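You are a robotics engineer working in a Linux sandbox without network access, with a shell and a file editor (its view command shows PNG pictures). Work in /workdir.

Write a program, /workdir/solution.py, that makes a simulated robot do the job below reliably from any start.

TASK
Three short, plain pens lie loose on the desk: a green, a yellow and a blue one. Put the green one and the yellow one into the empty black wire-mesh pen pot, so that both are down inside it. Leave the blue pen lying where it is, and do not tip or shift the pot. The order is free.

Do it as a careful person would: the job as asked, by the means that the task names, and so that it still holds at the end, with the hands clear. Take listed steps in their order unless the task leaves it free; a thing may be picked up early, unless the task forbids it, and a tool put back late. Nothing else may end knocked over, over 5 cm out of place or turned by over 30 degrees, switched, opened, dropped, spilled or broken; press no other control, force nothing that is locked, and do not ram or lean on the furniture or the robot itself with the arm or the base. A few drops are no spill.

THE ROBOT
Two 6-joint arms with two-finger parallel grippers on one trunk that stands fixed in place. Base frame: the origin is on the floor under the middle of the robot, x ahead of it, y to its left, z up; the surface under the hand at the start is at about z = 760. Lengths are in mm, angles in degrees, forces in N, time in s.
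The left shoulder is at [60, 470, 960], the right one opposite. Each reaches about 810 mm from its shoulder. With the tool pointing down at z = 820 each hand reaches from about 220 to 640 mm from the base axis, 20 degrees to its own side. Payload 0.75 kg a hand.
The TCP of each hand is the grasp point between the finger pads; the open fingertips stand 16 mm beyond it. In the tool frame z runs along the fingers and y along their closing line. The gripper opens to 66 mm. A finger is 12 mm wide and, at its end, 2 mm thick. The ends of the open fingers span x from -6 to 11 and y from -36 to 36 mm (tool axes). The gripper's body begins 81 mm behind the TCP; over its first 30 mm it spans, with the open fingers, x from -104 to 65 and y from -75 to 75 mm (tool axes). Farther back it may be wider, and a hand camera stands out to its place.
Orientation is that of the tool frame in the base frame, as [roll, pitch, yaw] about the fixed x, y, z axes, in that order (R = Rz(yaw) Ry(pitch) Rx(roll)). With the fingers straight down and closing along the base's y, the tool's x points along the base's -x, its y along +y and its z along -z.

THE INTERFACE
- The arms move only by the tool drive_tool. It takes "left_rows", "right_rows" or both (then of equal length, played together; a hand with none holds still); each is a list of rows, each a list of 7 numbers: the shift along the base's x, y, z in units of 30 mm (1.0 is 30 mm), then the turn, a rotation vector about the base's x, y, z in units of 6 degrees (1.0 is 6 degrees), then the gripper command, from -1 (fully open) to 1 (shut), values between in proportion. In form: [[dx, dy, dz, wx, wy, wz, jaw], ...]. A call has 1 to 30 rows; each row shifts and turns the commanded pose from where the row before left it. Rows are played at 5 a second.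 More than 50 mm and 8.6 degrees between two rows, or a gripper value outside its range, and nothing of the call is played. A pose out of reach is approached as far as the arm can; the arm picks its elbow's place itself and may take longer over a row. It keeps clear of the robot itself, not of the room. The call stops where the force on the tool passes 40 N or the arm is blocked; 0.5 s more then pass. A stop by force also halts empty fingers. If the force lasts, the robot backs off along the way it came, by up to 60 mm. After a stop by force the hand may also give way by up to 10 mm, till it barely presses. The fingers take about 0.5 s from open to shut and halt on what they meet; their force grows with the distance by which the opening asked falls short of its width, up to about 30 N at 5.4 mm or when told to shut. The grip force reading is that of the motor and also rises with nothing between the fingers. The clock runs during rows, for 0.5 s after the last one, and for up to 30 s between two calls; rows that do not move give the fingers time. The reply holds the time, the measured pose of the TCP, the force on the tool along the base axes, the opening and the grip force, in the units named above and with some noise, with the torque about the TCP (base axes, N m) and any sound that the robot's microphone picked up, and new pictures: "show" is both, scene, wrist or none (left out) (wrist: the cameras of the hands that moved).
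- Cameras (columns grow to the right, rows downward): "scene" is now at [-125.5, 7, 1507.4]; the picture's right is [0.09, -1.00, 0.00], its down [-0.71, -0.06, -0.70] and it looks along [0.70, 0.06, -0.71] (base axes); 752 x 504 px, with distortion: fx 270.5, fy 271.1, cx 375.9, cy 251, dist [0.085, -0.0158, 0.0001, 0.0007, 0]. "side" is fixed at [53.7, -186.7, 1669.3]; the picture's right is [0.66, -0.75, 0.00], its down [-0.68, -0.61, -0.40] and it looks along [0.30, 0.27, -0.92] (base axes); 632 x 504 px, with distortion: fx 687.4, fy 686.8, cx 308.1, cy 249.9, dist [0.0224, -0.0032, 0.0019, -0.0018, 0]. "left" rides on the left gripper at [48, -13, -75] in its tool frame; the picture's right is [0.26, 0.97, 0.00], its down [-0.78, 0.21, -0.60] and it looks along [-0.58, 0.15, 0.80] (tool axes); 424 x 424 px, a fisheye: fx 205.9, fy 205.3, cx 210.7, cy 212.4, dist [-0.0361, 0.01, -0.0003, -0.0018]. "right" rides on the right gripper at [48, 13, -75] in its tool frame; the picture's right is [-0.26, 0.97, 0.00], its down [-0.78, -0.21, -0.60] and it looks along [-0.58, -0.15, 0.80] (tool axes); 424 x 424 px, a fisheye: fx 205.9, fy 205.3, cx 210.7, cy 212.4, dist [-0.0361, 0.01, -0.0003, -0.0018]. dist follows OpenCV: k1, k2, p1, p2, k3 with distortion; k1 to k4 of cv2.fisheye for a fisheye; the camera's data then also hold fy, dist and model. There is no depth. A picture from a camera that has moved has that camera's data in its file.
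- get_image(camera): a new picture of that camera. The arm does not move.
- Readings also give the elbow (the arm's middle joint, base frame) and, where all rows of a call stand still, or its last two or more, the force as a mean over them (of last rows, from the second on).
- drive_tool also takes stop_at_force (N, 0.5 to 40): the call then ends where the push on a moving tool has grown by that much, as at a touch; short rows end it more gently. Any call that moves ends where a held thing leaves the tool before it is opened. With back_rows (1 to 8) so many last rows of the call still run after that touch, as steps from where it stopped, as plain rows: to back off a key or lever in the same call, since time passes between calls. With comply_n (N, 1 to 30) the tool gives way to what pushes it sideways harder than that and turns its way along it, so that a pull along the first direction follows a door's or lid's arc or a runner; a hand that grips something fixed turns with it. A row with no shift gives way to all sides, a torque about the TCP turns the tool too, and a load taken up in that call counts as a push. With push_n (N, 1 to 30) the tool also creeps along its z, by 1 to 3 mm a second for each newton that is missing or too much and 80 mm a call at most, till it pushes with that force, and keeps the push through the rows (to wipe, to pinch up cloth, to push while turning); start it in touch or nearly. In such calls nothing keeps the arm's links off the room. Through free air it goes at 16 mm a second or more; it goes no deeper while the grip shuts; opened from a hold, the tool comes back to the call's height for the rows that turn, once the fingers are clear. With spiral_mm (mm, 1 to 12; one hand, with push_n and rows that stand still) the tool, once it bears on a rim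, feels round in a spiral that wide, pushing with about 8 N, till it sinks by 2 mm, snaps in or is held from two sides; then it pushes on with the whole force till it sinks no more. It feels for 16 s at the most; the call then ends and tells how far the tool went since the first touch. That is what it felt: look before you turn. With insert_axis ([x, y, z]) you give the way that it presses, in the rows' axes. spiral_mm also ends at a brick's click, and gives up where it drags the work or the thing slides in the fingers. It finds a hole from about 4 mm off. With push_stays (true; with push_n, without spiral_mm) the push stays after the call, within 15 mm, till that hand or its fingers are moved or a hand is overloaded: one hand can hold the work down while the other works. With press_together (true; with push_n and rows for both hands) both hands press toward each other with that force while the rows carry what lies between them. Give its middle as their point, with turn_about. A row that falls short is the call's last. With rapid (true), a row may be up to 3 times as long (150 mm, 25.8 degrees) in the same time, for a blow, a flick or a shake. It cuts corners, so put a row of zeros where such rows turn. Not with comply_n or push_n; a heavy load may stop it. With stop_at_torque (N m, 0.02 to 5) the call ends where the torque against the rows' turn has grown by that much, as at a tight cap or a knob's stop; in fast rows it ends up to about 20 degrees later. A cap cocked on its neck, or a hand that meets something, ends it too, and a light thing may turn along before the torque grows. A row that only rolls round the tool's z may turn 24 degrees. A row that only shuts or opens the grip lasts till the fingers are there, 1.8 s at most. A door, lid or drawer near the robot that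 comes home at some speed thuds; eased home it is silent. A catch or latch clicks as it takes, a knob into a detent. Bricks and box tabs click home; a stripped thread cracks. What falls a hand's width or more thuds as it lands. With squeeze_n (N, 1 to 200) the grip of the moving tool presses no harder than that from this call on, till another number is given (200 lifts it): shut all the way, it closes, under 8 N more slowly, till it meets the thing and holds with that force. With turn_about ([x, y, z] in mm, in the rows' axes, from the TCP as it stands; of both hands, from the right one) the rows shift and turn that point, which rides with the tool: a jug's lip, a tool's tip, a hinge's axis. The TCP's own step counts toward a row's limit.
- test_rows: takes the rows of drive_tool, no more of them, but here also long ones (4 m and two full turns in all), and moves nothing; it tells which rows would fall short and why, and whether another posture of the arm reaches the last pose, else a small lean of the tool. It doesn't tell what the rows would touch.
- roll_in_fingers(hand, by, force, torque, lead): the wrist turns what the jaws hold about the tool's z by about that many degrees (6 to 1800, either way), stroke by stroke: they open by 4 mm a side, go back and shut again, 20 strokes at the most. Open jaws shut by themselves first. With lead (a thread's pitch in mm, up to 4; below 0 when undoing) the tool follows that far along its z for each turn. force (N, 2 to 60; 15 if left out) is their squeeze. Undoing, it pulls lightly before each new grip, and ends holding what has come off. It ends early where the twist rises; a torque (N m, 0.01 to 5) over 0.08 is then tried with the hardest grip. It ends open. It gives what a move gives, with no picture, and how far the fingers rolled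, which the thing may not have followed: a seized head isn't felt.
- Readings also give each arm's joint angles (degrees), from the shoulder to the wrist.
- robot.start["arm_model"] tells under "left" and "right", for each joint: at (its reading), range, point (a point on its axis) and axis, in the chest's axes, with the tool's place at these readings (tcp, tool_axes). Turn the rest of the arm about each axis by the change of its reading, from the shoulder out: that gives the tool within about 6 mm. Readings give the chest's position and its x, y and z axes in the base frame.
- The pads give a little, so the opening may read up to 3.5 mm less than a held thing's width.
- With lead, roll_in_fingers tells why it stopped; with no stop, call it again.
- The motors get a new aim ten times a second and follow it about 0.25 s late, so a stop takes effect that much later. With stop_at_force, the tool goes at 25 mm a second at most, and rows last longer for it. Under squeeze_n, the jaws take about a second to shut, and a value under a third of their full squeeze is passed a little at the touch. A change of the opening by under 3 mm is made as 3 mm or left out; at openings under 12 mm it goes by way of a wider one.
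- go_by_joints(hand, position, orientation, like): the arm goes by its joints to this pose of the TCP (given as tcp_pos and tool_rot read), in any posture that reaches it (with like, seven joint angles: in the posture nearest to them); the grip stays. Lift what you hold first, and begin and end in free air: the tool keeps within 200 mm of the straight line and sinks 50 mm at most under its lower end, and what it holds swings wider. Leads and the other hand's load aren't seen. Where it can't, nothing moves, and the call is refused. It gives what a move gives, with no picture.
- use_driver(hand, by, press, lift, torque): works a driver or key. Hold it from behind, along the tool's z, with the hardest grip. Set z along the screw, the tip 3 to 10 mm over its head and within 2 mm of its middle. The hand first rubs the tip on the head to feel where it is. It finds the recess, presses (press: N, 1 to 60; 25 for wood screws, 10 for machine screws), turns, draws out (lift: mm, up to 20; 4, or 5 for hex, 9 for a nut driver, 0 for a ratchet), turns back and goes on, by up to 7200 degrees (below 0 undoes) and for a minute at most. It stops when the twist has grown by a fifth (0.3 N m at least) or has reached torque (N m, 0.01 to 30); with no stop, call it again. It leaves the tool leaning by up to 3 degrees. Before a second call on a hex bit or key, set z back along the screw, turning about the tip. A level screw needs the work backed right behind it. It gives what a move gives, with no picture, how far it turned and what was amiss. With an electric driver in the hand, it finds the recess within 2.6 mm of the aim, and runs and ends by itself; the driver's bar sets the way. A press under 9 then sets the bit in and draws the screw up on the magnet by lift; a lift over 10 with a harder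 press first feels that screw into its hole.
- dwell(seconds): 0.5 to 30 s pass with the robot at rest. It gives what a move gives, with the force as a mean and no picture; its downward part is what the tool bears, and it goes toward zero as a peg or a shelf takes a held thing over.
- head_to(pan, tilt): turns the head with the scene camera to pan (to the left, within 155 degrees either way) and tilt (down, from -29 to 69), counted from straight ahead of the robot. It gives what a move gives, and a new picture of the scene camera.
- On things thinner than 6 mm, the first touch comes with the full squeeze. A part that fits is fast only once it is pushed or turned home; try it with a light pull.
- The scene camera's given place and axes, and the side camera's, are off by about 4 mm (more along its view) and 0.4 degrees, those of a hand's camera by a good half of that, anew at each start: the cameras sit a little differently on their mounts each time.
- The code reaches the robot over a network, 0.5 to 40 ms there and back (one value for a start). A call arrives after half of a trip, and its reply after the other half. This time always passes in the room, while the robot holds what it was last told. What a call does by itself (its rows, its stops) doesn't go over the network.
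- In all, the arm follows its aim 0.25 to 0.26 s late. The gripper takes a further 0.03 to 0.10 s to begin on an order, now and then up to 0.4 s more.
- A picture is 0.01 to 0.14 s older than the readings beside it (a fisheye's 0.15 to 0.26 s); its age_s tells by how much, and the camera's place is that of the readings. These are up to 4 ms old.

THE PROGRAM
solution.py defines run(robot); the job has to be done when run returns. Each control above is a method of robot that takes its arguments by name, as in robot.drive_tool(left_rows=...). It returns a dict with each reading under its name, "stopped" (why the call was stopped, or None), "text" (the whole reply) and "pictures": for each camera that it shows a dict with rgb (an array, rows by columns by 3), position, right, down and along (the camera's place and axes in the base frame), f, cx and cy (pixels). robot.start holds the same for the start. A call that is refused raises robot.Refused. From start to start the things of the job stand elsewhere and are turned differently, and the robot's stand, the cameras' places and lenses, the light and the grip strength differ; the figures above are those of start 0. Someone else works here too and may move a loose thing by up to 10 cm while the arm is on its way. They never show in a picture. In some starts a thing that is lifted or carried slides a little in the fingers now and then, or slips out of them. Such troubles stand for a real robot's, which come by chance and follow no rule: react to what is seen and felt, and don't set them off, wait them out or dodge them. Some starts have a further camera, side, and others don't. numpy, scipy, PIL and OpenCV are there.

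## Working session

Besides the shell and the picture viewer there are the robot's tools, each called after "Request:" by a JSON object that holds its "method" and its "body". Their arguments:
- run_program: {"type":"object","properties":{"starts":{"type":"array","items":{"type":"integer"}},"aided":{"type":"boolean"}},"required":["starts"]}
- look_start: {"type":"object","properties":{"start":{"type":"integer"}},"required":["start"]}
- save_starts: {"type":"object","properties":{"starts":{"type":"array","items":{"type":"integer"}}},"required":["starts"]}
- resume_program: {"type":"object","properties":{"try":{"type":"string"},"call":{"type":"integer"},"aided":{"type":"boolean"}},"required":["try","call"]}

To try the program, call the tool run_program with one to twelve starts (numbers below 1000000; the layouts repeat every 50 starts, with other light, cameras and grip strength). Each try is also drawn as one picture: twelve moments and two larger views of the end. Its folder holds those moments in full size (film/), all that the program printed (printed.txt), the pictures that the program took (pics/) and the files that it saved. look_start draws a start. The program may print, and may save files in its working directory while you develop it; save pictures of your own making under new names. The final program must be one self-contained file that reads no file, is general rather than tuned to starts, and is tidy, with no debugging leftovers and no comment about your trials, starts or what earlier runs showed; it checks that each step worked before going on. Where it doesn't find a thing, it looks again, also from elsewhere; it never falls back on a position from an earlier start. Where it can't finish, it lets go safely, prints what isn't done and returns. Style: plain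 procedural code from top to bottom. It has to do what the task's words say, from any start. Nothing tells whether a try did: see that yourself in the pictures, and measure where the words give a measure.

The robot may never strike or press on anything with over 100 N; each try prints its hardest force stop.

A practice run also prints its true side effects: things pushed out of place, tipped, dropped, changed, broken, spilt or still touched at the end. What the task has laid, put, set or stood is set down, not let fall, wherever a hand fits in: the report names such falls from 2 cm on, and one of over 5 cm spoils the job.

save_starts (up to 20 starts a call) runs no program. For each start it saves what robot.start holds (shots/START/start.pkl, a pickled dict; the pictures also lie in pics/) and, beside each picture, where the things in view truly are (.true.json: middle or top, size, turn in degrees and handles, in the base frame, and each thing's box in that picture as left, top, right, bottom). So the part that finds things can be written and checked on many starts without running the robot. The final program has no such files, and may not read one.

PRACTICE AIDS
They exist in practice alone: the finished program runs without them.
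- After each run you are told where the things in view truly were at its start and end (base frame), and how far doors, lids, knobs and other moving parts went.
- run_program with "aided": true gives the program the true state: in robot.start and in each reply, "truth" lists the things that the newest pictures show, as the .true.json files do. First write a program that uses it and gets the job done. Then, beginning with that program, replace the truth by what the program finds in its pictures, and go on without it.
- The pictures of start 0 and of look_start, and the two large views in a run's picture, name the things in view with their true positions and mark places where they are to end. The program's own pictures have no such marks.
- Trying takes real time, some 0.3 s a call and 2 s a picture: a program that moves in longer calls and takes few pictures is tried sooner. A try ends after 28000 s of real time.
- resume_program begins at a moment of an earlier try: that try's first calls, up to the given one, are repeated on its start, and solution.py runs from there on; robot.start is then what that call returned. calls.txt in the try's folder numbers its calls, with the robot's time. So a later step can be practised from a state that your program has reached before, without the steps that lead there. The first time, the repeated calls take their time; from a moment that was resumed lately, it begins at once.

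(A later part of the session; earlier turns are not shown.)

```bash
cd /workdir && cat solution.py | sed -n 1,480p
```

```text
"""Put the green and the yellow pen into the wire-mesh pen pot.

The fingers fit only a little way into the pot. So each pen is taken by one end
with the hand at a slant, turned to hang down, lowered until its free end is
just over the pot's floor, and let go there. A pen that leaves the hand no room
is first turned on the desk. The head camera tells roughly where things are; the
cameras on the hands confirm them and guide every close move.

Lengths are in mm, angles in degrees, places in the base frame unless noted.
"""
import itertools

import cv2
import numpy as np
from scipy.spatial.transform import Rotation

WANTED = ("green", "yellow")
ROUNDS = 14   # how often a pen may be gone for, in all

UP = np.array([0.0, 0.0, 1.0])
DESK_Z = 760.0
DESK_AREA = ((210.0, 640.0), (-440.0, 440.0))   # the x and y range that is searched
PEN_LENGTH, PEN_RADIUS = 80.0, 3.5
POT_HEIGHT, POT_RADIUS, MESH_RADIUS = 98.0, 40.0, 39.0
PEN_Z, RIM_Z = DESK_Z + PEN_RADIUS, DESK_Z + POT_HEIGHT
LEANING_PEN_Z = DESK_Z + 23.0   # where a pen that leans in the pot crosses the pot's axis

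CARRY_Z = RIM_Z + 100.0   # the pinch's height at which a hanging pen clears the pot
PICK_OPENING, RELEASE_OPENING = 22.0, 13.0
RIM_GAP = 9.0   # kept between the fingers and the middle of the rim


class Trouble(Exception):
    """A step didn't work; the message says what was seen or felt."""


# ---------------------------------------------------------------- pictures

def unit(v):
    return v / (np.linalg.norm(v, axis=-1, keepdims=True) + 1e-12)


def level(angle):
    """The horizontal unit vector with this heading."""
    a = np.radians(angle)
    return np.stack([np.cos(a), np.sin(a), np.zeros_like(a)], axis=-1)


def heading_of(v):
    return np.degrees(np.arctan2(v[1], v[0]))


def apart(a, b):
    """The distance between places, seen from above."""
    return np.linalg.norm((a - b)[..., :2], axis=-1)


def around(point, reach):
    return (point[0] - reach, point[0] + reach), (point[1] - reach, point[1] + reach)


def grid_over(area, step, z):
    (x0, x1), (y0, y1) = area
    x, y = np.meshgrid(np.arange(x0, x1, step), np.arange(y0, y1, step), indexing="ij")
    return np.stack([x, y, np.full_like(x, z)], axis=-1)


def project(cam, points):
    """Pixels of points in a picture."""
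    q = (points - cam["position"]) @ np.array([cam["right"], cam["down"], cam["along"]]).T
    x, y, z = q[..., 0], q[..., 1], q[..., 2]
    k = cam.get("dist", np.zeros(5))
    if cam.get("model") == "fisheye":
        r = np.hypot(x, y) + 1e-9
        angle = np.minimum(np.arctan2(r, z), 1.4)
        s = angle * np.polyval([k[3], k[2], k[1], k[0], 1.0], angle ** 2) / r
        a, b = x * s, y * s
    else:
        x, y = x / np.maximum(z, 1.0), y / np.maximum(z, 1.0)
        r2 = np.minimum(x * x + y * y, 3.0)
        s = np.polyval([k[4], k[1], k[0], 1.0], r2)
        a = x * s + 2 * k[2] * x * y + k[3] * (r2 + 2 * x * x)
        b = y * s + 2 * k[3] * x * y + k[2] * (r2 + 2 * y * y)
    return np.stack([cam["cx"] + cam["f"] * a, cam["cy"] + cam.get("fy", cam["f"]) * b], axis=-1)


def sample(cam, image, points):
    """Values of an image at a 2-D array of points; NaN where the camera doesn't see them."""
    uv = project(cam, points).astype(np.float32)
    values = cv2.remap(image, uv, None, cv2.INTER_LINEAR, borderValue=(np.nan,) * 4)
    if cam.get("model") == "fisheye":
        values[np.hypot(uv[..., 0] - cam["cx"], uv[..., 1] - cam["cy"]) > 0.495 * len(image)] = np.nan
    return values


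def shade_of(cam, gap):
    """Log brightness, blurred to suit samples that lie gap pixels from an edge."""
    grey = cam["rgb"].astype(np.float32).mean(axis=2)
    return cv2.GaussianBlur(np.log(grey + 8.0), (0, 0), 0.55 * gap)


def across_line(cam, points, tangent):
    """At points of a line: the direction that crosses it in the picture, and a pixel's size."""
    sight = points - cam["position"]
    return unit(np.cross(tangent, sight)), np.linalg.norm(sight, axis=-1, keepdims=True) / cam["f"]


def edge_contrast(cam, shade, points, tangent, outward, gap):
    """How much brighter it is gap pixels from a line on its outward side than on the other."""
    normal, pixel = across_line(cam, points, tangent)
    step = gap * pixel * normal * np.sign(np.sum(normal * outward, axis=-1, keepdims=True))
    return sample(cam, shade, points + step) - sample(cam, shade, points - step)


def climb(scores_of, guesses, spread, per_pixel, gaps):
    """The parameters near the guesses that score best, and their score; evolved from coarse to fine."""
    random, kept = np.random.default_rng(0), 200
    tries = random.normal(np.repeat(guesses, 3000 // len(guesses), axis=0), spread)
    for gap in gaps:
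        scores = scores_of(tries, gap)
        for _ in range(22):
            order = np.argsort(-scores)[:kept]
            a, b, c = tries[random.choice(order, (3, kept))]
            new = random.normal(a + random.uniform(0.1, 0.8, (kept, 1)) * (b - c), gap / 4 * np.array(per_pixel))
            tries, scores = np.vstack([tries[order], new]), np.r_[scores[order], scores_of(new, gap)]
    return tries[np.argsort(-scores)[:10]].mean(axis=0), float(scores.max())


# ---------------------------------------------------------------- seeing a pen

def tint_of(cam, colour):
    """How strongly each pixel has this pen's colour, whatever the light: about 0 to 1."""
    rgb = cv2.GaussianBlur(cam["rgb"].astype(np.float32), (0, 0), 0.6)
    bright = rgb.mean(axis=2)
    plain = (bright > 25) & (bright < 200) & (np.ptp(rgb, axis=2) < 0.6 * bright)
    if plain.any():
        rgb /= np.median(rgb[plain] / bright[plain][:, None], axis=0)
    r, g, b = rgb[..., 0], rgb[..., 1], rgb[..., 2]
    excess = {"green": g - np.maximum(r, 0.7 * b + 0.3 * r),
              "yellow": np.minimum(r, g) - b - 0.5 * np.maximum(g - r, 0.0),
              "blue": b - np.maximum(r, g)}[colour]
    return np.maximum(excess, 0.0) / (rgb.max(axis=2) + 25.0)


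def search_pen(cam, tint, area):
    """The middle, heading and score of the best pen-shaped streak of colour on the desk."""
    step, margin = 2.0, 60.0
    (x0, x1), (y0, y1) = area
    grid = grid_over(((x0 - margin, x1 + margin), (y0 - margin, y1 + margin)), step, PEN_Z)
    top = np.nan_to_num(sample(cam, tint, grid))
    x, y = np.meshgrid(*[np.arange(-margin, margin + 1, step)] * 2, indexing="ij")
    inner = (slice(int(margin / step), -int(margin / step)),) * 2
    best = (grid[0, 0], 0.0, -1.0)
    for angle in np.arange(0.0, 180.0, 6.0):
        c, s, _ = level(angle)
        along, across = x * c + y * s, y * c - x * s

        def mean(a0, a1, b0, b1):
            box = ((along >= a0) & (along <= a1) & (across >= b0) & (across <= b1)).astype(np.float32)
            return cv2.filter2D(top, -1, box / box.sum())[inner]

        body = np.minimum(mean(-34, 0, -2.5, 2.5), mean(0, 34, -2.5, 2.5))
        beside = np.maximum(mean(-40, 40, 9, 20), mean(-40, 40, -20, -9))
        beyond = np.maximum(mean(48, 60, -3, 3), mean(-60, -48, -3, 3))
        score = body - 2 * beside - beyond
        if score.max() > best[2]:
            best = (grid[inner].reshape(-1, 3)[score.argmax()], angle, float(score.max()))
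    return best


def trace_pen(cam, tint, middle, angle):
    """The blunt and the pointed end of the streak near a rough middle and heading, or None."""
    along, across = np.arange(-70.0, 70.1, 0.5), np.arange(-9.0, 9.1, 0.5)
    for _ in range(3):
        d, n = level(angle), level(angle + 90.0)
        strip = np.nan_to_num(sample(cam, tint, middle + along[:, None, None] * d + across[:, None] * n))
        core = cv2.blur(strip[:, np.abs(across) <= 4].max(axis=1)[:, None], (1, 3))
        strength = np.median(core[np.abs(along) < 30])
        on = cv2.morphologyEx((core > 0.5 * strength).astype(np.uint8), cv2.MORPH_CLOSE, np.ones((17, 1)))
        runs = cv2.connectedComponents(on)[1][:, 0]
        if strength <= 0 or on.sum() < 40:
            return None
        run = runs == 1 + np.argmax(np.bincount(runs)[1:])
        weight = np.maximum(strip[run] - 0.4 * strength, 0.0) + 1e-6
        mass = weight.sum(axis=1)
        slope, offset = np.polyfit(along[run], weight @ across / mass, 1, w=np.sqrt(mass))
        ends = np.array([middle + a * d + (offset + slope * a) * n for a in along[run][[0, -1]]])
        middle, angle = ends.mean(axis=0), heading_of(ends[1] - ends[0])
    width = np.sum(strip[run] > 0.5 * strip[run].max(axis=1, keepdims=True), axis=1)
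    return ends if width[1:9].sum() > width[-9:-1].sum() else ends[::-1]


def lying_pen(cam, colour, area):
    """The ends of as much of this pen as the picture shows on the desk in the area, or None."""
    tint = tint_of(cam, colour)
    middle, angle, score = search_pen(cam, tint, area)
    ends = trace_pen(cam, tint, middle, angle) if score > 0.15 else None
    return ends


def is_whole(ends):
    return ends is not None and 0.78 * PEN_LENGTH < apart(*ends) < 1.15 * PEN_LENGTH


def pen_in_pot(cam, colour, rim):
    """Whether a picture from above shows this pen's colour within the hoop at the pot's foot.

    Only there the desk doesn't show through the pot.
    """
    hoop = grid_over(around(rim, POT_RADIUS), 1.0, rim[2] - POT_HEIGHT + 9.5)
    tint = np.nan_to_num(sample(cam, tint_of(cam, colour), hoop))
    return np.sum((tint > 0.16) & (apart(hoop, rim) < POT_RADIUS - 4.0)) > 30


# ---------------------------------------------------------------- seeing the pot

# The upright faces of the hoops at the pot's rim and foot: radius, and top and
# bottom counted from the rim. The camera sees the outer face on the near side only.
INNER_FACES = ((37.5, 0.0, -7.0), (38.0, -88.5, -95.0))
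OUTER_FACES = ((40.0, 0.0, -7.0), (41.0, -88.5, -98.0))


def pot_scores(cam, middles, axes, gap):
    """How well pots with these middles and axes fit a picture, from -1 to 1.

    The hoops' faces are darker than what borders them, and the mesh is darker
    than the desk along its two flanks.
    """
    shade = shade_of(cam, gap)
    if "fingers" in cam:
        shade[cam["fingers"]] = np.nan
    axes = axes[:, None]
    rims = middles[:, None] + POT_HEIGHT / 2 * axes
    view = cam["position"] - rims
    toward = view - np.sum(view * axes, axis=-1, keepdims=True) * axes
    flank = np.arccos(np.minimum(MESH_RADIUS / np.linalg.norm(toward, axis=-1, keepdims=True), 1.0))
    toward = unit(toward)
    across = np.cross(axes, toward)
    far = np.pi + (np.pi - flank) * np.linspace(-0.9, 0.9, 20)[:, None]
    near = flank * np.linspace(-0.85, 0.85, 10)[:, None]

    contrasts, weights = [], []
    for angle, faces in ((far, INNER_FACES), (near, OUTER_FACES)):
        out = np.cos(angle) * toward + np.sin(angle) * across
        for radius, top, bottom in faces:
            points = rims + (top + bottom) / 2 * axes + radius * out
            normal, pixel = across_line(cam, points, np.cross(axes, out))
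            half = np.abs(np.sum(normal * axes, axis=-1, keepdims=True)) * (top - bottom) / 2
            for way in (normal, -normal):
                contrasts.append(sample(cam, shade, points + (half + gap * pixel) * way)
                                 - sample(cam, shade, points + np.maximum(half - gap * pixel, 0.0) * way))
                weights.append(np.tanh(half / pixel)[..., 0])
    for angle in (flank, -flank):
        out = np.cos(angle) * toward + np.sin(angle) * across
        points = rims + np.linspace(-14.0, -82.0, 10)[:, None] * axes + MESH_RADIUS * out
        contrasts.append(edge_contrast(cam, shade, points, axes, out, gap))
        weights.append(np.ones(points.shape[:2]))
    votes, weights = np.tanh(np.hstack(contrasts) / 0.1), np.hstack(weights)
    seen = np.sum(weights * np.isfinite(votes), axis=1)
    return np.nansum(weights * votes, axis=1) / np.maximum(seen, 0.9 * weights.sum(axis=1))


def search_pot(cam, area, slant):
    """The rim's centre, axis and score of the best fit in the area; slant: how far the view may lean."""
    height, slope = DESK_Z + POT_HEIGHT / 2, np.radians(slant)

    def scores_of(tries, gap):
        strays = np.sum((tries[:, 3:] / slope) ** 2, axis=1) + ((tries[:, 2] - height) / 9.0) ** 2
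        return pot_scores(cam, tries[:, :3], unit(np.c_[tries[:, 3:], np.ones(len(tries))]), gap) - 0.01 * strays

    middles = grid_over(area, 5.0, height).reshape(-1, 3)
    upright = np.c_[middles, np.zeros((len(middles), 2))]
    gap = float(np.clip(4.0 * cam["f"] / np.linalg.norm(middles.mean(axis=0) - cam["position"]), 1.3, 4.0))
    scores = np.concatenate([scores_of(part, gap) for part in np.array_split(upright, len(upright) // 3000 + 1)])
    best, score = climb(scores_of, upright[np.argsort(-scores)[:100]], [4.0, 4.0, 7.0, slope, slope],
                        [1.0, 1.0, 2.0, slope / 4, slope / 4], (max(0.7 * gap, 1.3), 1.3))
    axis = unit(np.r_[best[3:], 1.0])
    return best[:3] + POT_HEIGHT / 2 * axis, axis, score


def pot_in_view(cam, rim):
    """Whether a pot in this place would show nearly whole in a hand's picture."""
    hoops = rim + POT_RADIUS * level(np.arange(0.0, 360.0, 18.0)) - np.array([0.0, POT_HEIGHT])[:, None, None] * UP
    return np.mean(sample(cam, cam["fingers"].astype(np.float32), hoops) == 0.0) > 0.9


# ---------------------------------------------------------------- the hand's shape and reach

# Where the fingertips hold a pen, in the tool frame. The hand's shape is counted from there.
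PINCH = np.array([0.0, 0.0, 13.0])
FINGER_OUTLINE = np.array([[15.0, 14.4, -25.0], [9.3, 2.5, 3.0], [9.3, 0.1, 3.0],
                           [0.1, 0.1, 3.0], [-4.3, 1.3, -8.0]])   # a shut fingertip, as its camera sees it


def tool_rotation(heading, tilt, roll=0.0):
    """The hand's camera on the heading's side, the fingers tilted toward it, then rolled about it."""
    return Rotation.from_euler("ZXY", [heading, roll, -tilt], degrees=True) * Rotation.from_euler("x", np.pi)


def finger_points(opening):
    back = np.arange(0.0, 92.0, 3.0)
    middle = np.interp(back, [0, 65], [3.4, 1.5])
    wide = np.interp(back, [0, 50, 62, 75], [5.3, 20.4, 29, 25])
    thick = opening / 2 + np.interp(back, [0, 50, 60], [1.8, 24.2, 28])
    return np.vstack([np.c_[middle + a * wide, b * thick, 3.0 - back] for a in (-1, 0, 1) for b in (-1, 0, 1)])


def hand_points(opening):
    """Points on the fingers, their rail, the camera and the handle."""
    points = [finger_points(opening)]
    for low, high in (([-30, -72, -125], [30, 72, -94]),
                      ([36, -24, -101], [65, 24, -79]),
                      ([-104, -25, -138], [-40, 25, -94])):
        edges = [np.linspace(a, b, int((b - a) / 14) + 2) for a, b in zip(low, high)]
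        points.append(np.stack(np.meshgrid(*edges), axis=-1).reshape(-1, 3))
    return np.vstack(points)


def new_arm(start, hand):
    """What the program keeps about one arm."""
    model = start["arm_model"][hand]
    shoulder, elbow, wrist = np.array(model["point"])[[1, 3, 5]]
    side = 1.0 if hand == "left" else -1.0
    return {"hand": hand,
            "side": side,
            "camera": np.array([48.0, -13.0 * side, -75.0]) - PINCH,
            "shoulder": shoulder + start["chest position"],
            "links": np.linalg.norm([elbow - shoulder, wrist - elbow, model["tcp"] - wrist], axis=1),
            "lead": np.zeros(6),           # -1 to 1 a joint: the way in which it last moved
            "lean": Rotation.identity(),   # from the tool's rotation as read to the one as seen
            "doubt": 4.0,                  # how far that lean may still be off
            "mount": np.zeros(3),          # from the camera's place as given to the one as seen
            "jaw": -1.0,
            "tried": [],                   # tilt, yaw and roll of the grasps tried since the last good one
            "grasp": None,                 # set while a pen is held
            "reading": start}


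def sight_line(arm, rotation):
    """The step from the pinch toward the hand's camera that gains 1 mm of height."""
    way = rotation.apply(arm["camera"])
    return way / way[2]


def joints_for(arm, pinch, rotation):
    """Bearing, upper arm's slope from upright, elbow's bend and the three wrist angles."""
    upper, fore, hand = arm["links"]
    wrist = pinch - rotation.apply(PINCH + hand * UP) - arm["shoulder"]
    bend = np.arccos(np.clip((wrist @ wrist - upper ** 2 - fore ** 2) / (2 * upper * fore), -1.0, 1.0))
    bearing = np.arctan2(wrist[1], wrist[0])
    slope = np.arctan2(np.hypot(*wrist[:2]), wrist[2]) - np.arctan2(fore * np.sin(bend), upper + fore * np.cos(bend))
    forearm = Rotation.from_euler("ZY", [bearing, slope + bend])
    return np.degrees([bearing, slope, bend, *(forearm.inv() * rotation).as_euler("ZYZ")])


def pose_for(arm, joints):
    upper, fore, hand = arm["links"]
    first = Rotation.from_euler("ZY", joints[:2], degrees=True)
    second = first * Rotation.from_euler("Y", joints[2], degrees=True)
    rotation = second * Rotation.from_euler("ZYZ", joints[3:], degrees=True)
    wrist = arm["shoulder"] + first.apply(upper * UP) + second.apply(fore * UP)
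    return wrist + rotation.apply(PINCH + hand * UP), rotation


def strain(arm, pinch, rotation):
    """0 for an easy posture, more near the ends of the joints' ranges, infinite beyond them.

    The ranges stop short of a straight elbow or wrist, where the force readings go wild.
    """
    joints = joints_for(arm, pinch, arm["lean"].inv() * rotation)
    room = np.minimum(joints - [-120, -20, 28, -125, 10, -168], [120, 76, 150, 125, 120, 168] - joints)
    return np.inf if room.min() < 0 else 6.0 * np.sum(np.maximum(1.0 - room / [5, 12, 25, 15, 10, 10], 0.0) ** 2)


# ---------------------------------------------------------------- moving

FRICTION = np.array([0.12, 0.8, 0.3, 0.2, 0.15, 0.0])   # how far each joint trails its command


def tool_pose(arm):
    """The pinch and the tool's rotation."""
    reading, hand = arm["reading"], arm["hand"]
    rotation = Rotation.from_euler("xyz", reading[hand + "_tool_rot"], degrees=True)
    return reading[hand + "_tcp_pos"] + rotation.apply(PINCH), arm["lean"] * rotation


def opening_of(arm):
    return arm["reading"][arm["hand"] + "_grip_width"]


def holds_pen(arm):
    """Whether the shut fingers are as far apart as with a pen between them."""
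    return 3.8 < opening_of(arm) < 2 * PEN_RADIUS


def play(robot, arm, rows):
    for first in range(0, len(rows), 30):
        part = [[float(v) for v in row] + [arm["jaw"]] for row in rows[first:first + 30]]
        try:
            arm["reading"] = robot.drive_tool(**{arm["hand"] + "_rows": part})
        except robot.Refused as refusal:
            raise Trouble(f"a move of the {arm['hand']} arm was refused: {refusal}")
        if arm["reading"]["stopped"]:
            arm["lead"] = np.zeros(6)
            raise Trouble(f"the {arm['hand']} arm stopped: {arm['reading']['stopped']}")


def move(robot, arm, pinch, rotation=None, step=25.0):
    """Take the pinch along a straight line, with each joint's command leading by its friction."""
    here, now = tool_pose(arm)
    first = joints_for(arm, here, arm["lean"].inv() * now)
    last = joints_for(arm, pinch, arm["lean"].inv() * (now if rotation is None else rotation))
    turns = [pose_for(arm, first + t * (last - first))[1] for t in np.linspace(0.0, 1.0, 13)]
    sweep = 12 * max(np.degrees((b * a.inv()).magnitude()) for a, b in zip(turns, turns[1:]))
    count = int(max(np.linalg.norm(pinch - here) / step, sweep / 5.0)) + 1
    joints, rows = first, []
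    command = pose_for(arm, first + FRICTION * arm["lead"])
    for t in np.arange(1, count + 1) / count:
        aim = joints_for(arm, here + t * (pinch - here), pose_for(arm, first + t * (last - first))[1])
        arm["lead"] = np.clip(arm["lead"] + (aim - joints) / 0.06, -1.0, 1.0)
        point, turn = pose_for(arm, aim + FRICTION * arm["lead"])
        shift = point - turn.apply(PINCH) - command[0] + command[1].apply(PINCH)
        rows.append([*shift / 30.0, *(turn * command[1].inv()).as_rotvec(degrees=True) / 6.0])
        joints, command = aim, (point, turn)
    play(robot, arm, rows + [np.zeros(6)] * 2)


def settle(robot, arm, pinch, rotation, step, within):
    """Move, then correct until the readings are close to the aim."""
    for _ in range(4):
        move(robot, arm, pinch, rotation, step)
        miss = np.linalg.norm(tool_pose(arm)[0] - pinch)
        if miss < within:
            return
    if miss > within + 4.0:
        raise Trouble(f"the {arm['hand']} hand stays {miss:.0f} mm from its place")


def set_jaws(robot, arm, opening):
    arm["jaw"] = 1.0 - opening / 33.0
    try:
        play(robot, arm, np.zeros((4, 6)))
    except Trouble:   # a pen that shifts between the fingers ends the call early
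        play(robot, arm, np.zeros((4, 6)))


def grip(robot, arm):
    """Shut the fingers; whether they hold a pen squarely and firmly.

    A weak hold is taken anew. Empty fingers stay shut, so as not to shove a pen beside them.
    """
    for reopened in (11.0, 11.0, PICK_OPENING):
        set_jaws(robot, arm, 0.0)
        if 4.6 < opening_of(arm) < 6.3 and arm["reading"][arm["hand"] + "_gripper_force"] > 12.0:
            return True
        if opening_of(arm) < 1.5:
            break
        set_jaws(robot, arm, reopened)
    return False


def touch_desk(robot, arm):
    """Sink along the line of sight until the fingertips rest on something, then ease off."""
    way, short = sight_line(arm, tool_pose(arm)[1]), []
    while tool_pose(arm)[0][2] > DESK_Z - 15.0 and len(short) < 25:
        before = tool_pose(arm)[0]
        move(robot, arm, before - 3.0 * way)
        short.append(3.0 - before[2] + tool_pose(arm)[0][2])
        if sum(short[-2:]) > 4.5 and arm["reading"][arm["hand"] + "_wrist_force"][2] > 10.0:
            play(robot, arm, [[0.0, 0.0, sum(short[-3:]) / 30.0, 0.0, 0.0, 0.0]])
            return
    raise Trouble(f"the {arm['hand']} hand doesn't feel the desk")


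def rise(robot, arm):
    """Straight up till the hand and its pen are higher than the pot; slowly at first."""
    for height, step in ((min(tool_pose(arm)[0][2] + 30.0, CARRY_Z), 10.0), (CARRY_Z, 25.0)):
        pinch = tool_pose(arm)[0]
        if pinch[2] < height - 10.0:
            move(robot, arm, np.r_[pinch[:2], height], step=step)
```

```bash
cd /workdir && cat solution.py | sed -n 480,940p
```

```text
            move(robot, arm, np.r_[pinch[:2], height], step=step)


def park(robot, arm):
    """Out of the other hand's way and out of the head camera's view of the pot."""
    place = np.array([330.0, arm["side"] * 330.0, CARRY_Z + 30.0])
    if np.linalg.norm(tool_pose(arm)[0] - place) > 30.0:
        rise(robot, arm)
        move(robot, arm, place, tool_rotation(arm["side"] * 150.0, 0.0))


# ---------------------------------------------------------------- the hand's camera

def turn_view(cam, turn, pivot):
    cam["position"] = pivot + turn.apply(cam["position"] - pivot)
    for axis in ("right", "down", "along"):
        cam[axis] = turn.apply(cam[axis])


def look(robot, arm):
    """A picture of the hand's camera, with its place corrected and the fingers marked."""
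    cam = dict(robot.get_image(camera=arm["hand"])["pictures"][arm["hand"]])
    pinch, rotation = tool_pose(arm)
    turn_view(cam, arm["lean"], pinch)
    cam["position"] = cam["position"] + rotation.apply(arm["mount"])
    fingers = finger_points(opening_of(arm) + 3.0)
    outline = project(cam, pinch + rotation.apply(fingers[fingers[:, 2] > -55.0] + 1.5 * UP))
    mask = np.zeros(cam["rgb"].shape[:2], np.uint8)
    outline = np.vstack([outline, len(mask) * np.array([[-0.5, 1.0], [1.5, 1.0]])])
    cam["fingers"] = cv2.fillConvexPoly(mask, cv2.convexHull(outline.astype(np.int32)), 1) > 0
    return cam


def look_at(robot, arm, spot):
    """A picture of a spot on the desk from high above and a little aside; None if out of reach."""
    heading = heading_of(arm["shoulder"] - spot)
    for tilt in (22.0, 32.0, 42.0):
        rotation = tool_rotation(heading, -tilt)
        camera = np.r_[spot[:2], DESK_Z] + 280.0 * (UP + np.tan(np.radians(tilt - 2.0)) * level(heading))
        pinch = camera - rotation.apply(arm["camera"])
        if strain(arm, pinch, rotation) < np.inf:
            rise(robot, arm)
            move(robot, arm, pinch, rotation)
            return look(robot, arm)
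    return None


def finger_scores(cam, pinch, rotation, opening, mounts, gap):
    """How well the dark fingertips fit a picture, with the camera shifted by each of mounts."""
    shade, votes = shade_of(cam, gap), []
    for mirror in (1.0, -1.0):
        corners = pinch + rotation.apply((FINGER_OUTLINE + [0.0, opening / 2, 0.0]) * [1.0, mirror, 1.0])
        sights = unit(corners - cam["position"])
        for a, b, outward in zip(corners, corners[1:], sights - sights.mean(axis=0)):
            points = np.linspace(a, b, 10)[1:-1] - rotation.apply(mounts)[:, None]
            votes.append(np.tanh(edge_contrast(cam, shade, points, b - a, outward, gap) / 0.4))
    return np.nan_to_num(np.hstack(votes)).mean(axis=1)


def find_mount(robot, arm):
    """Measure where the camera sits on the hand, from the fingertips seen against the wall."""
    move(robot, arm, np.array([420.0, arm["side"] * 450.0, 1150.0]), tool_rotation(-arm["side"] * 150.0, -75.0))
    views = []
    for opening in (66.0, 40.0):
        set_jaws(robot, arm, opening)
        views.append((look(robot, arm), *tool_pose(arm), opening_of(arm)))
    mount, score = climb(lambda tries, gap: np.mean([finger_scores(*view, tries, gap) for view in views], axis=0),
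                         np.zeros((1, 3)), [3.0] * 3, [0.4, 0.4, 0.8], (5.0, 2.5, 1.2))
    if score > 0.45 and np.linalg.norm(mount) < 14.0:
        arm["mount"] = mount
    set_jaws(robot, arm, PICK_OPENING)


def see_pot(arm, cam, area, least=0.45):
    """The rim's centre, or None. The pot stands upright, so its axis corrects the arm's lean."""
    rim, axis, score = search_pot(cam, area, arm["doubt"])
    if score < least:
        return None
    turn, pinch = Rotation.align_vectors([UP], [axis])[0], tool_pose(arm)[0]
    arm["lean"], arm["doubt"] = turn * arm["lean"], max(0.6 * arm["doubt"], 1.5)
    turn_view(cam, turn, pinch)
    return pinch + turn.apply(rim - pinch)


def see_tip(arm, cam):
    """Where the held pen's free end is in the tool frame. The pen can swing only between the fingers."""
    grasp = arm["grasp"]
    pinch, rotation = tool_pose(arm)
    slants = np.arange(10.0, 110.0)
    arc = (PEN_LENGTH - grasp["inset"] - 4.0) * level(slants)[:, [1, 2, 0]]
    band = arc[:, None] + np.linspace(-6.0, 6.0, 13)[:, None] * [0.0, 1.0, 0.0]
    tint = sample(cam, tint_of(cam, grasp["colour"]), pinch + rotation.apply(band.reshape(-1, 3)).reshape(band.shape))
    tint = np.nan_to_num(tint).max(axis=1)
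    strength = np.median(tint[:15])
    gone = np.convolve(tint < 0.5 * strength, np.ones(4), "valid") == 4
    if not holds_pen(arm) or strength < 0.08 or not gone.any():
        raise Trouble(f"the {grasp['colour']} pen isn't seen in the fingers")
    return (PEN_LENGTH - grasp["inset"]) * unit(arc[gone.argmax()])


# ---------------------------------------------------------------- planning

PLATFORM_X, PLATFORM_Z = 181.0, 832.0   # the robot keeps its hands out of what is nearer and lower


def clearance(points, rim, blue):
    """How far each point is from the pot and, if its ends are known, from the blue pen."""
    gaps = np.hypot(np.maximum(apart(points, rim) - POT_RADIUS, 0.0), np.maximum(points[:, 2] - RIM_Z, 0.0))
    if blue is not None:
        to_blue = np.linalg.norm(points[:, None] - np.linspace(*blue, 17), axis=2).min(axis=1)
        gaps = np.minimum(gaps, to_blue - PEN_RADIUS)
    return gaps


def grasp_pose(arm, grasp, height=0.0):
    """The pinch and rotation for taking a lying pen near the first of its ends, or on the way there.

    The last stretch follows the camera's line of sight, so the pen shows between the
    fingertips. Higher up, the hand stays back so that its fingers don't hide the pen.
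    """
    near, far = grasp["ends"]
    heading = heading_of(far - near) + grasp["yaw"]
    rotation = tool_rotation(heading, grasp["tilt"], grasp["roll"])
    low, back = min(height, 60.0), np.interp(height, [20.0, 60.0, 120.0, 200.0], [0.0, 22.0, 48.0, 100.0])
    way = low * sight_line(arm, rotation) + (height - low) * UP - back * level(heading)
    return near + grasp["inset"] * unit(far - near) + way, rotation


def turned(ends, turn):
    """Where a pen lies once its first end is drawn round by this angle. The other end stays."""
    near, far = ends
    return np.array([far + apart(near, far) * level(heading_of(near - far) + turn), far])


def sweep_of(grasp):
    """The step along the desk with which the open fingers turn a pen, their play included."""
    near, far = grasp["ends"]
    step = (turned(grasp["ends"], grasp["turn"])[0] - near) * (1.0 - grasp["inset"] / apart(near, far))
    return step + 7.0 * unit(step)


def risk_of(arm, grasp, rim, blue):
    """A cost for how near a grasp comes to other things and to the joints' ends; infinite if too near."""
    ends, body = grasp["ends"], hand_points(PICK_OPENING)
    pinch, rotation = grasp_pose(arm, grasp)
    way = [grasp_pose(arm, grasp, height)[0] for height in (200.0, 90.0, 60.0, 40.0, 20.0, -6.0)]
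    if grasp["turn"]:
        way += [pinch + part * sweep_of(grasp) for part in (0.5, 1.0)]
        pen = np.vstack([np.linspace(*turned(ends, part * grasp["turn"]), 8)[:5] for part in (0.5, 1.0)])
    else:   # the pen swings into line as the fingers shut
        pen = pinch + np.linspace(25.0, 70.0, 4)[:, None] * level(heading_of(ends[1] - ends[0]) + grasp["yaw"])
    way = np.array(way + [np.r_[way[-1][:2], CARRY_Z]])
    as_seen = way[:, None] + rotation.apply(body)
    as_read = way[:, None] + (arm["lean"].inv() * rotation).apply(body)
    doubt = 0.05 * np.linalg.norm(body, axis=1)   # the tool's lean is known only roughly
    gap = min(np.min([clearance(points, rim, blue) - doubt for points in as_seen]),
              as_read[as_read[..., 2] < PLATFORM_Z, 0].min() - PLATFORM_X)
    if grasp["turn"] or grasp["yaw"]:
        gap = min(gap, clearance(pen, rim, blue).min() - PEN_RADIUS)
    if gap < 3.0:
        return np.inf
    beyond = as_seen[-1, :, 0].max() - ends[:, 0].max()   # the desk's far side is crowded
    worst = max(strain(arm, place, rotation) for place in way)
    return max(18.0 - gap, 0.0) ** 2 / 8 + max(beyond - 40.0, 0.0) / 6 + worst


def plan_grasp(arm, ends, turn, rim, blue):
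    """The least awkward way to take a pen by its first end or, with a turn, to draw that end round.

    None if there is no way. The yaw is the hand's heading counted from the pen's.
    """
    best, widest = None, 50.0 if turn else 10.0
    yaws = sorted(np.arange(-widest, widest + 1.0, 10.0), key=abs)
    for tilt, yaw, roll in itertools.product((38.0, 32.0, 26.0, 20.0, 12.0), yaws, (0.0, -8.0, 8.0)):
        across = max(abs(yaw), abs(yaw - turn))
        wedge = np.sin(np.radians(across)) / np.tan(np.radians(73.0 - tilt))   # a sloping finger rides on the pen
        cost = (4.0 + abs(turn) / 10 if turn else 0.6 * (38.0 - tilt)) + 20.0 * wedge ** 2 + (roll / 4) ** 2
        cost += sum(max(4.0 - np.linalg.norm(other - [tilt, yaw, roll]) / 4, 0.0) for other in arm["tried"])
        if across > widest or (best and cost >= best["cost"]):
            continue
        grasp = {"ends": ends, "turn": turn, "tilt": tilt, "yaw": yaw, "roll": roll,
                 "inset": 11.0 + abs(yaw) / 4 if turn else 9.0}
        cost += risk_of(arm, grasp, rim, blue)
        if cost < (best["cost"] if best else np.inf):
            best = dict(grasp, cost=cost)
    return best


def lift_over(points, radius, gap):
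    """For each row of points: the lift that keeps them gap from a level ring round the origin."""
    room = gap ** 2 - (apart(points, 0.0) - radius) ** 2
    return np.where(room > 0, np.sqrt(np.abs(room)) - points[..., 2], -np.inf).max(axis=1)


def release_offset(heading, tilt, tip):
    """Where to let go, from the rim's centre, of a pen whose free end is at tip in the tool frame.

    The hand leans away from the heading and the pen back toward it. Both go straight
    down as deep as the fingers stay clear of the rim, and the pen of one that leans
    across the pot. The cost is the pen's fall, and more where it comes near the wall.
    """
    rotation = tool_rotation(heading, -tilt)
    shifts = np.arange(-24.0, 15.0)[:, None, None] * level(heading)
    body = rotation.apply(hand_points(RELEASE_OPENING)) + shifts
    pen = rotation.apply(np.linspace(tip, tip - PEN_LENGTH * unit(tip), 41)) + shifts
    pen_gap = MESH_RADIUS - PEN_RADIUS - apart(pen, 0.0).max(axis=1)
    height = np.maximum(lift_over(body, MESH_RADIUS, RIM_GAP),
                        lift_over(pen, 0.0, 2 * PEN_RADIUS + 3.0) + LEANING_PEN_Z - RIM_Z)
    fall = height + pen[:, 0, 2] + POT_HEIGHT - 1.0
    cost = np.maximum(fall, 4.0) + np.maximum(RIM_GAP + 3.0 - pen_gap, 0.0) ** 2
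    i = cost.argmin()
    return shifts[i, 0] + (height[i] + max(4.0 - fall[i], 0.0)) * UP, cost[i]


def plan_release(arm, rim, tip):
    """The heading and tilt that let the pen fall least, of those this arm reaches, or None."""
    heading, best = heading_of(arm["shoulder"] - rim), None
    for tilt in np.arange(5.0, 61.0, 5.0):
        offset, fall = release_offset(heading, tilt, tip)
        places = (rim + offset, np.r_[(rim + offset)[:2], CARRY_Z])
        cost = fall + max(strain(arm, place, tool_rotation(heading, -tilt)) for place in places)
        if fall < 42.0 and cost < (best["cost"] if best else np.inf):
            best = {"heading": heading, "tilt": tilt, "fall": fall, "cost": cost}
    return best


def best_take(arms, ends, rim, blue):
    """The cost, arm and grasp with which a pen is easiest to take and to put in."""
    best = (np.inf, None, None)
    for arm, way in itertools.product(arms, (ends, ends[::-1])):
        grasp = plan_grasp(arm, way, 0.0, rim, blue)
        if grasp and grasp["cost"] < best[0]:
            tip = (PEN_LENGTH - grasp["inset"]) * level(86.0 - grasp["tilt"])[[1, 2, 0]]
            release = plan_release(arm, rim, tip)
            if release and grasp["cost"] + release["cost"] < best[0]:
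                best = (grasp["cost"] + release["cost"], arm, grasp)
    return best


def choose(arms, colour, ends, rim, blue):
    """The arm and the grasp to begin with. A pen that lies awkwardly is first turned on the desk."""
    best = best_take(arms, ends, rim, blue)
    for turn, way, arm in itertools.product((25.0, -25.0, 50.0, -50.0), (ends, ends[::-1]), arms):
        if best[0] < 20.0:
            break
        grasp = plan_grasp(arm, way, turn, rim, blue)
        if grasp and grasp["cost"] < best[0]:
            cost = grasp["cost"] + best_take(arms, turned(way, turn), rim, blue)[0]
            if cost < best[0]:
                best = (cost, arm, grasp)
    if best[0] == np.inf:
        raise Trouble(f"neither hand gets at the {colour} pen")
    return best[1], dict(best[2], colour=colour)


# ---------------------------------------------------------------- the job

LOOKOUTS = [np.array([x, y, DESK_Z]) for y in (0.0, 220.0, -220.0) for x in (330.0, 480.0)]


def make_room(robot, arms, arm):
    for other in arms:
        if other is not arm:
            park(robot, other)


def find_pot(robot, arms, scene):
    """The rim's centre, and a hand's picture of the pot from above."""
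    for spot, arm in itertools.product([search_pot(scene, DESK_AREA, 0.5)[0]] + LOOKOUTS, arms):
        make_room(robot, arms, arm)
        for _ in range(2):
            cam = look_at(robot, arm, spot)
            rim = see_pot(arm, cam, DESK_AREA) if cam else None
            if rim is None:
                break
            if apart(rim, spot) < 50.0:
                return rim, cam
            spot = rim
    raise Trouble("the pot isn't to be seen")


def find_pen(robot, arms, scene, colour, rim):
    """The pen's ends, the pot's rim and the blue pen's ends, as a hand sees them from over the pen."""
    for first_spot in [search_pen(scene, tint_of(scene, colour), DESK_AREA)[0]] + LOOKOUTS:
        for arm in sorted(arms, key=lambda arm: apart(arm["shoulder"], first_spot)):
            make_room(robot, arms, arm)
            spot = first_spot
            for _ in range(2):
                cam = look_at(robot, arm, spot)
                if not cam:
                    break
                seen = see_pot(arm, cam, around(rim, 70.0), 0.55)
                ends = lying_pen(cam, colour, DESK_AREA)
                if ends is None:
                    break
                if is_whole(ends) and apart(ends.mean(axis=0), spot) < 60.0:
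                    return ends, rim if seen is None else seen, lying_pen(cam, "blue", around(spot, 150.0))
                spot = ends.mean(axis=0)
    raise Trouble(f"the {colour} pen isn't to be seen")


def follow_pen(cam, grasp, slack):
    """The grasp with the pen's ends as seen now, if they are still about where they were."""
    ends = lying_pen(cam, grasp["colour"], around(grasp["ends"].mean(axis=0), slack + 10.0))
    if is_whole(ends):
        near, far = grasp["ends"]
        for way, least in ((ends, 0.0), (ends[::-1], 13.0)):   # the point is no hold
            if apart(way, grasp["ends"]).max() < slack and (way[1] - way[0]) @ (far - near) > 0:
                return dict(grasp, ends=way, inset=max(grasp["inset"], least))
    raise Trouble(f"the {grasp['colour']} pen isn't seen where it was")


def follow_pot(arm, cam, rim, slack):
    """The rim's centre as seen now, if the pot is still about where it was."""
    expected = pot_in_view(cam, rim)
    seen = see_pot(arm, cam, around(rim, 130.0), 0.45 if expected else 0.62)
    if seen is None and not expected:
        return rim
    if seen is None or apart(seen, rim) > slack:
        raise Trouble("the pot isn't seen where it was")
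    return seen


def pick(robot, arm, grasp, rim):
    """Come down on the pen step by step, watching it and the pot; then lift it, or only turn it."""
    rise(robot, arm)
    set_jaws(robot, arm, PICK_OPENING)
    move(robot, arm, *grasp_pose(arm, grasp, 200.0))
    cam = look(robot, arm)
    rim = follow_pot(arm, cam, rim, 60.0)
    grasp = follow_pen(cam, grasp, 60.0)
    blue = lying_pen(cam, "blue", around(grasp["ends"][0], 150.0))
    again = plan_grasp(arm, grasp["ends"], grasp["turn"], rim, blue)
    if again is None:
        raise Trouble(f"there is no room to take the {grasp['colour']} pen")
    grasp.update(again)
    arm["tried"].append(np.array([grasp["tilt"], grasp["yaw"], grasp["roll"]]))
    for height, slack in ((120.0, 30.0), (60.0, 20.0), (20.0, 15.0)):
        move(robot, arm, *grasp_pose(arm, grasp, height))
        cam = look(robot, arm)
        if height > 20.0:
            rim = follow_pot(arm, cam, rim, slack)
        grasp = follow_pen(cam, grasp, slack)
    settle(robot, arm, *grasp_pose(arm, grasp, 12.0), 25.0, 2.5)
    touch_desk(robot, arm)
    if grasp["turn"]:
        move(robot, arm, tool_pose(arm)[0] + sweep_of(grasp), step=4.0)
    else:
        for opening in (17.0, 13.5, 10.0, 6.5):   # little by little, so that the pen swings into line
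            set_jaws(robot, arm, opening)
        if not grip(robot, arm):
            raise Trouble(f"the fingers have missed the {grasp['colour']} pen")
        arm["grasp"], arm["tried"] = grasp, []
    rise(robot, arm)


def put(robot, arm, rim):
    """Lower the held pen into the pot step by step, watching both, and let go at the bottom."""
    cam = look_at(robot, arm, rim) or look(robot, arm)
    tip = see_tip(arm, cam)
    rim = follow_pot(arm, cam, rim, 50.0)
    plan = plan_release(arm, rim, tip)
    if plan is None:
        lay_down(robot, arm, rim)
        raise Trouble(f"the {arm['hand']} hand doesn't reach into the pot")
    rotation = tool_rotation(plan["heading"], -plan["tilt"])
    offset = release_offset(plan["heading"], plan["tilt"], tip)[0]
    for height, step, slack in ((95.0, 25.0, 28.0), (55.0, 12.0, 12.0), (22.0, 12.0, 8.0)):
        settle(robot, arm, rim + np.r_[offset[:2], max(height, offset[2] + 10.0)], rotation, step, 7.0)
        cam = look(robot, arm)
        seen = see_pot(arm, cam, around(rim, 130.0))
        if seen is None or apart(seen, rim) > slack:
            raise Trouble("the pot isn't seen where it was")
        rim = seen
        if height > 50.0:
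            offset, cost = release_offset(plan["heading"], plan["tilt"], see_tip(arm, cam))
            if cost > plan["fall"] + 12.0:
                raise Trouble("the pen has slid in the fingers")
    settle(robot, arm, rim + offset, rotation, 6.0, 4.5)
    set_jaws(robot, arm, RELEASE_OPENING)
    arm["grasp"] = None
    rise(robot, arm)


def lay_down(robot, arm, rim):
    """Put the held pen back on the desk where it came from, or as near as the pot allows."""
    rise(robot, arm)
    pinch, rotation = grasp_pose(arm, arm["grasp"])
    points = np.vstack([pinch + rotation.apply(hand_points(PICK_OPENING)), np.linspace(*arm["grasp"]["ends"], 9)])
    shift = np.zeros(3)
    while clearance(points + shift, rim, None).min() < 8.0:
        shift += 10.0 * level(heading_of(pinch - rim))
    move(robot, arm, np.r_[(pinch + shift)[:2], CARRY_Z], rotation)
    move(robot, arm, pinch + shift + 20.0 * sight_line(arm, rotation), rotation)
    touch_desk(robot, arm)
    set_jaws(robot, arm, PICK_OPENING)
    arm["grasp"] = None
    rise(robot, arm)


def check_grip(robot, arm):
    """After a step that didn't work: keep a pen that is held firmly, and else open the fingers."""
    if arm["grasp"]:
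        set_jaws(robot, arm, 0.0)
        if not holds_pen(arm):
            arm["grasp"] = None
            set_jaws(robot, arm, RELEASE_OPENING)


def run(robot):
    arms = [new_arm(robot.start, hand) for hand in ("left", "right")]
    left_over, rim = list(WANTED), None
    try:
        for arm in arms:
            find_mount(robot, arm)
    except Trouble as trouble:
        print(f"Going on with the cameras' places as given: {trouble}.")

    for attempt in range(ROUNDS + 1):
        try:
            for arm in arms:
                check_grip(robot, arm)
                park(robot, arm)
            holder = next((arm for arm in arms if arm["grasp"]), None)
            scene = robot.head_to(pan=0.0, tilt=52.0)["pictures"]["scene"]
            rim, cam = find_pot(robot, arms if attempt % 2 else arms[::-1], scene)
            left_over = [colour for colour in WANTED
                         if (holder and holder["grasp"]["colour"] == colour) or not pen_in_pot(cam, colour, rim)]
            if not left_over or attempt == ROUNDS:
                break
            if holder:
                make_room(robot, arms, holder)
            else:
                colour = left_over[attempt % len(left_over)]
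                ends, rim, blue = find_pen(robot, arms, scene, colour, rim)
                holder, grasp = choose(arms, colour, ends, rim, blue)
                make_room(robot, arms, holder)
                pick(robot, holder, grasp, rim)
            if holder["grasp"]:
                put(robot, holder, rim)
        except Trouble as trouble:
            print(f"Looking again: {trouble}.")

    for arm in arms:
        try:
            if arm["grasp"] and holds_pen(arm):
                lay_down(robot, arm, rim)
            park(robot, arm)
        except Trouble as trouble:
            print(f"Not tidied up: {trouble}.")
    for colour in left_over:
        print(f"Not done: the {colour} pen isn't seen in the pot.")
    if not left_over:
        print("Done: the green and the yellow pen are in the pot.")
```

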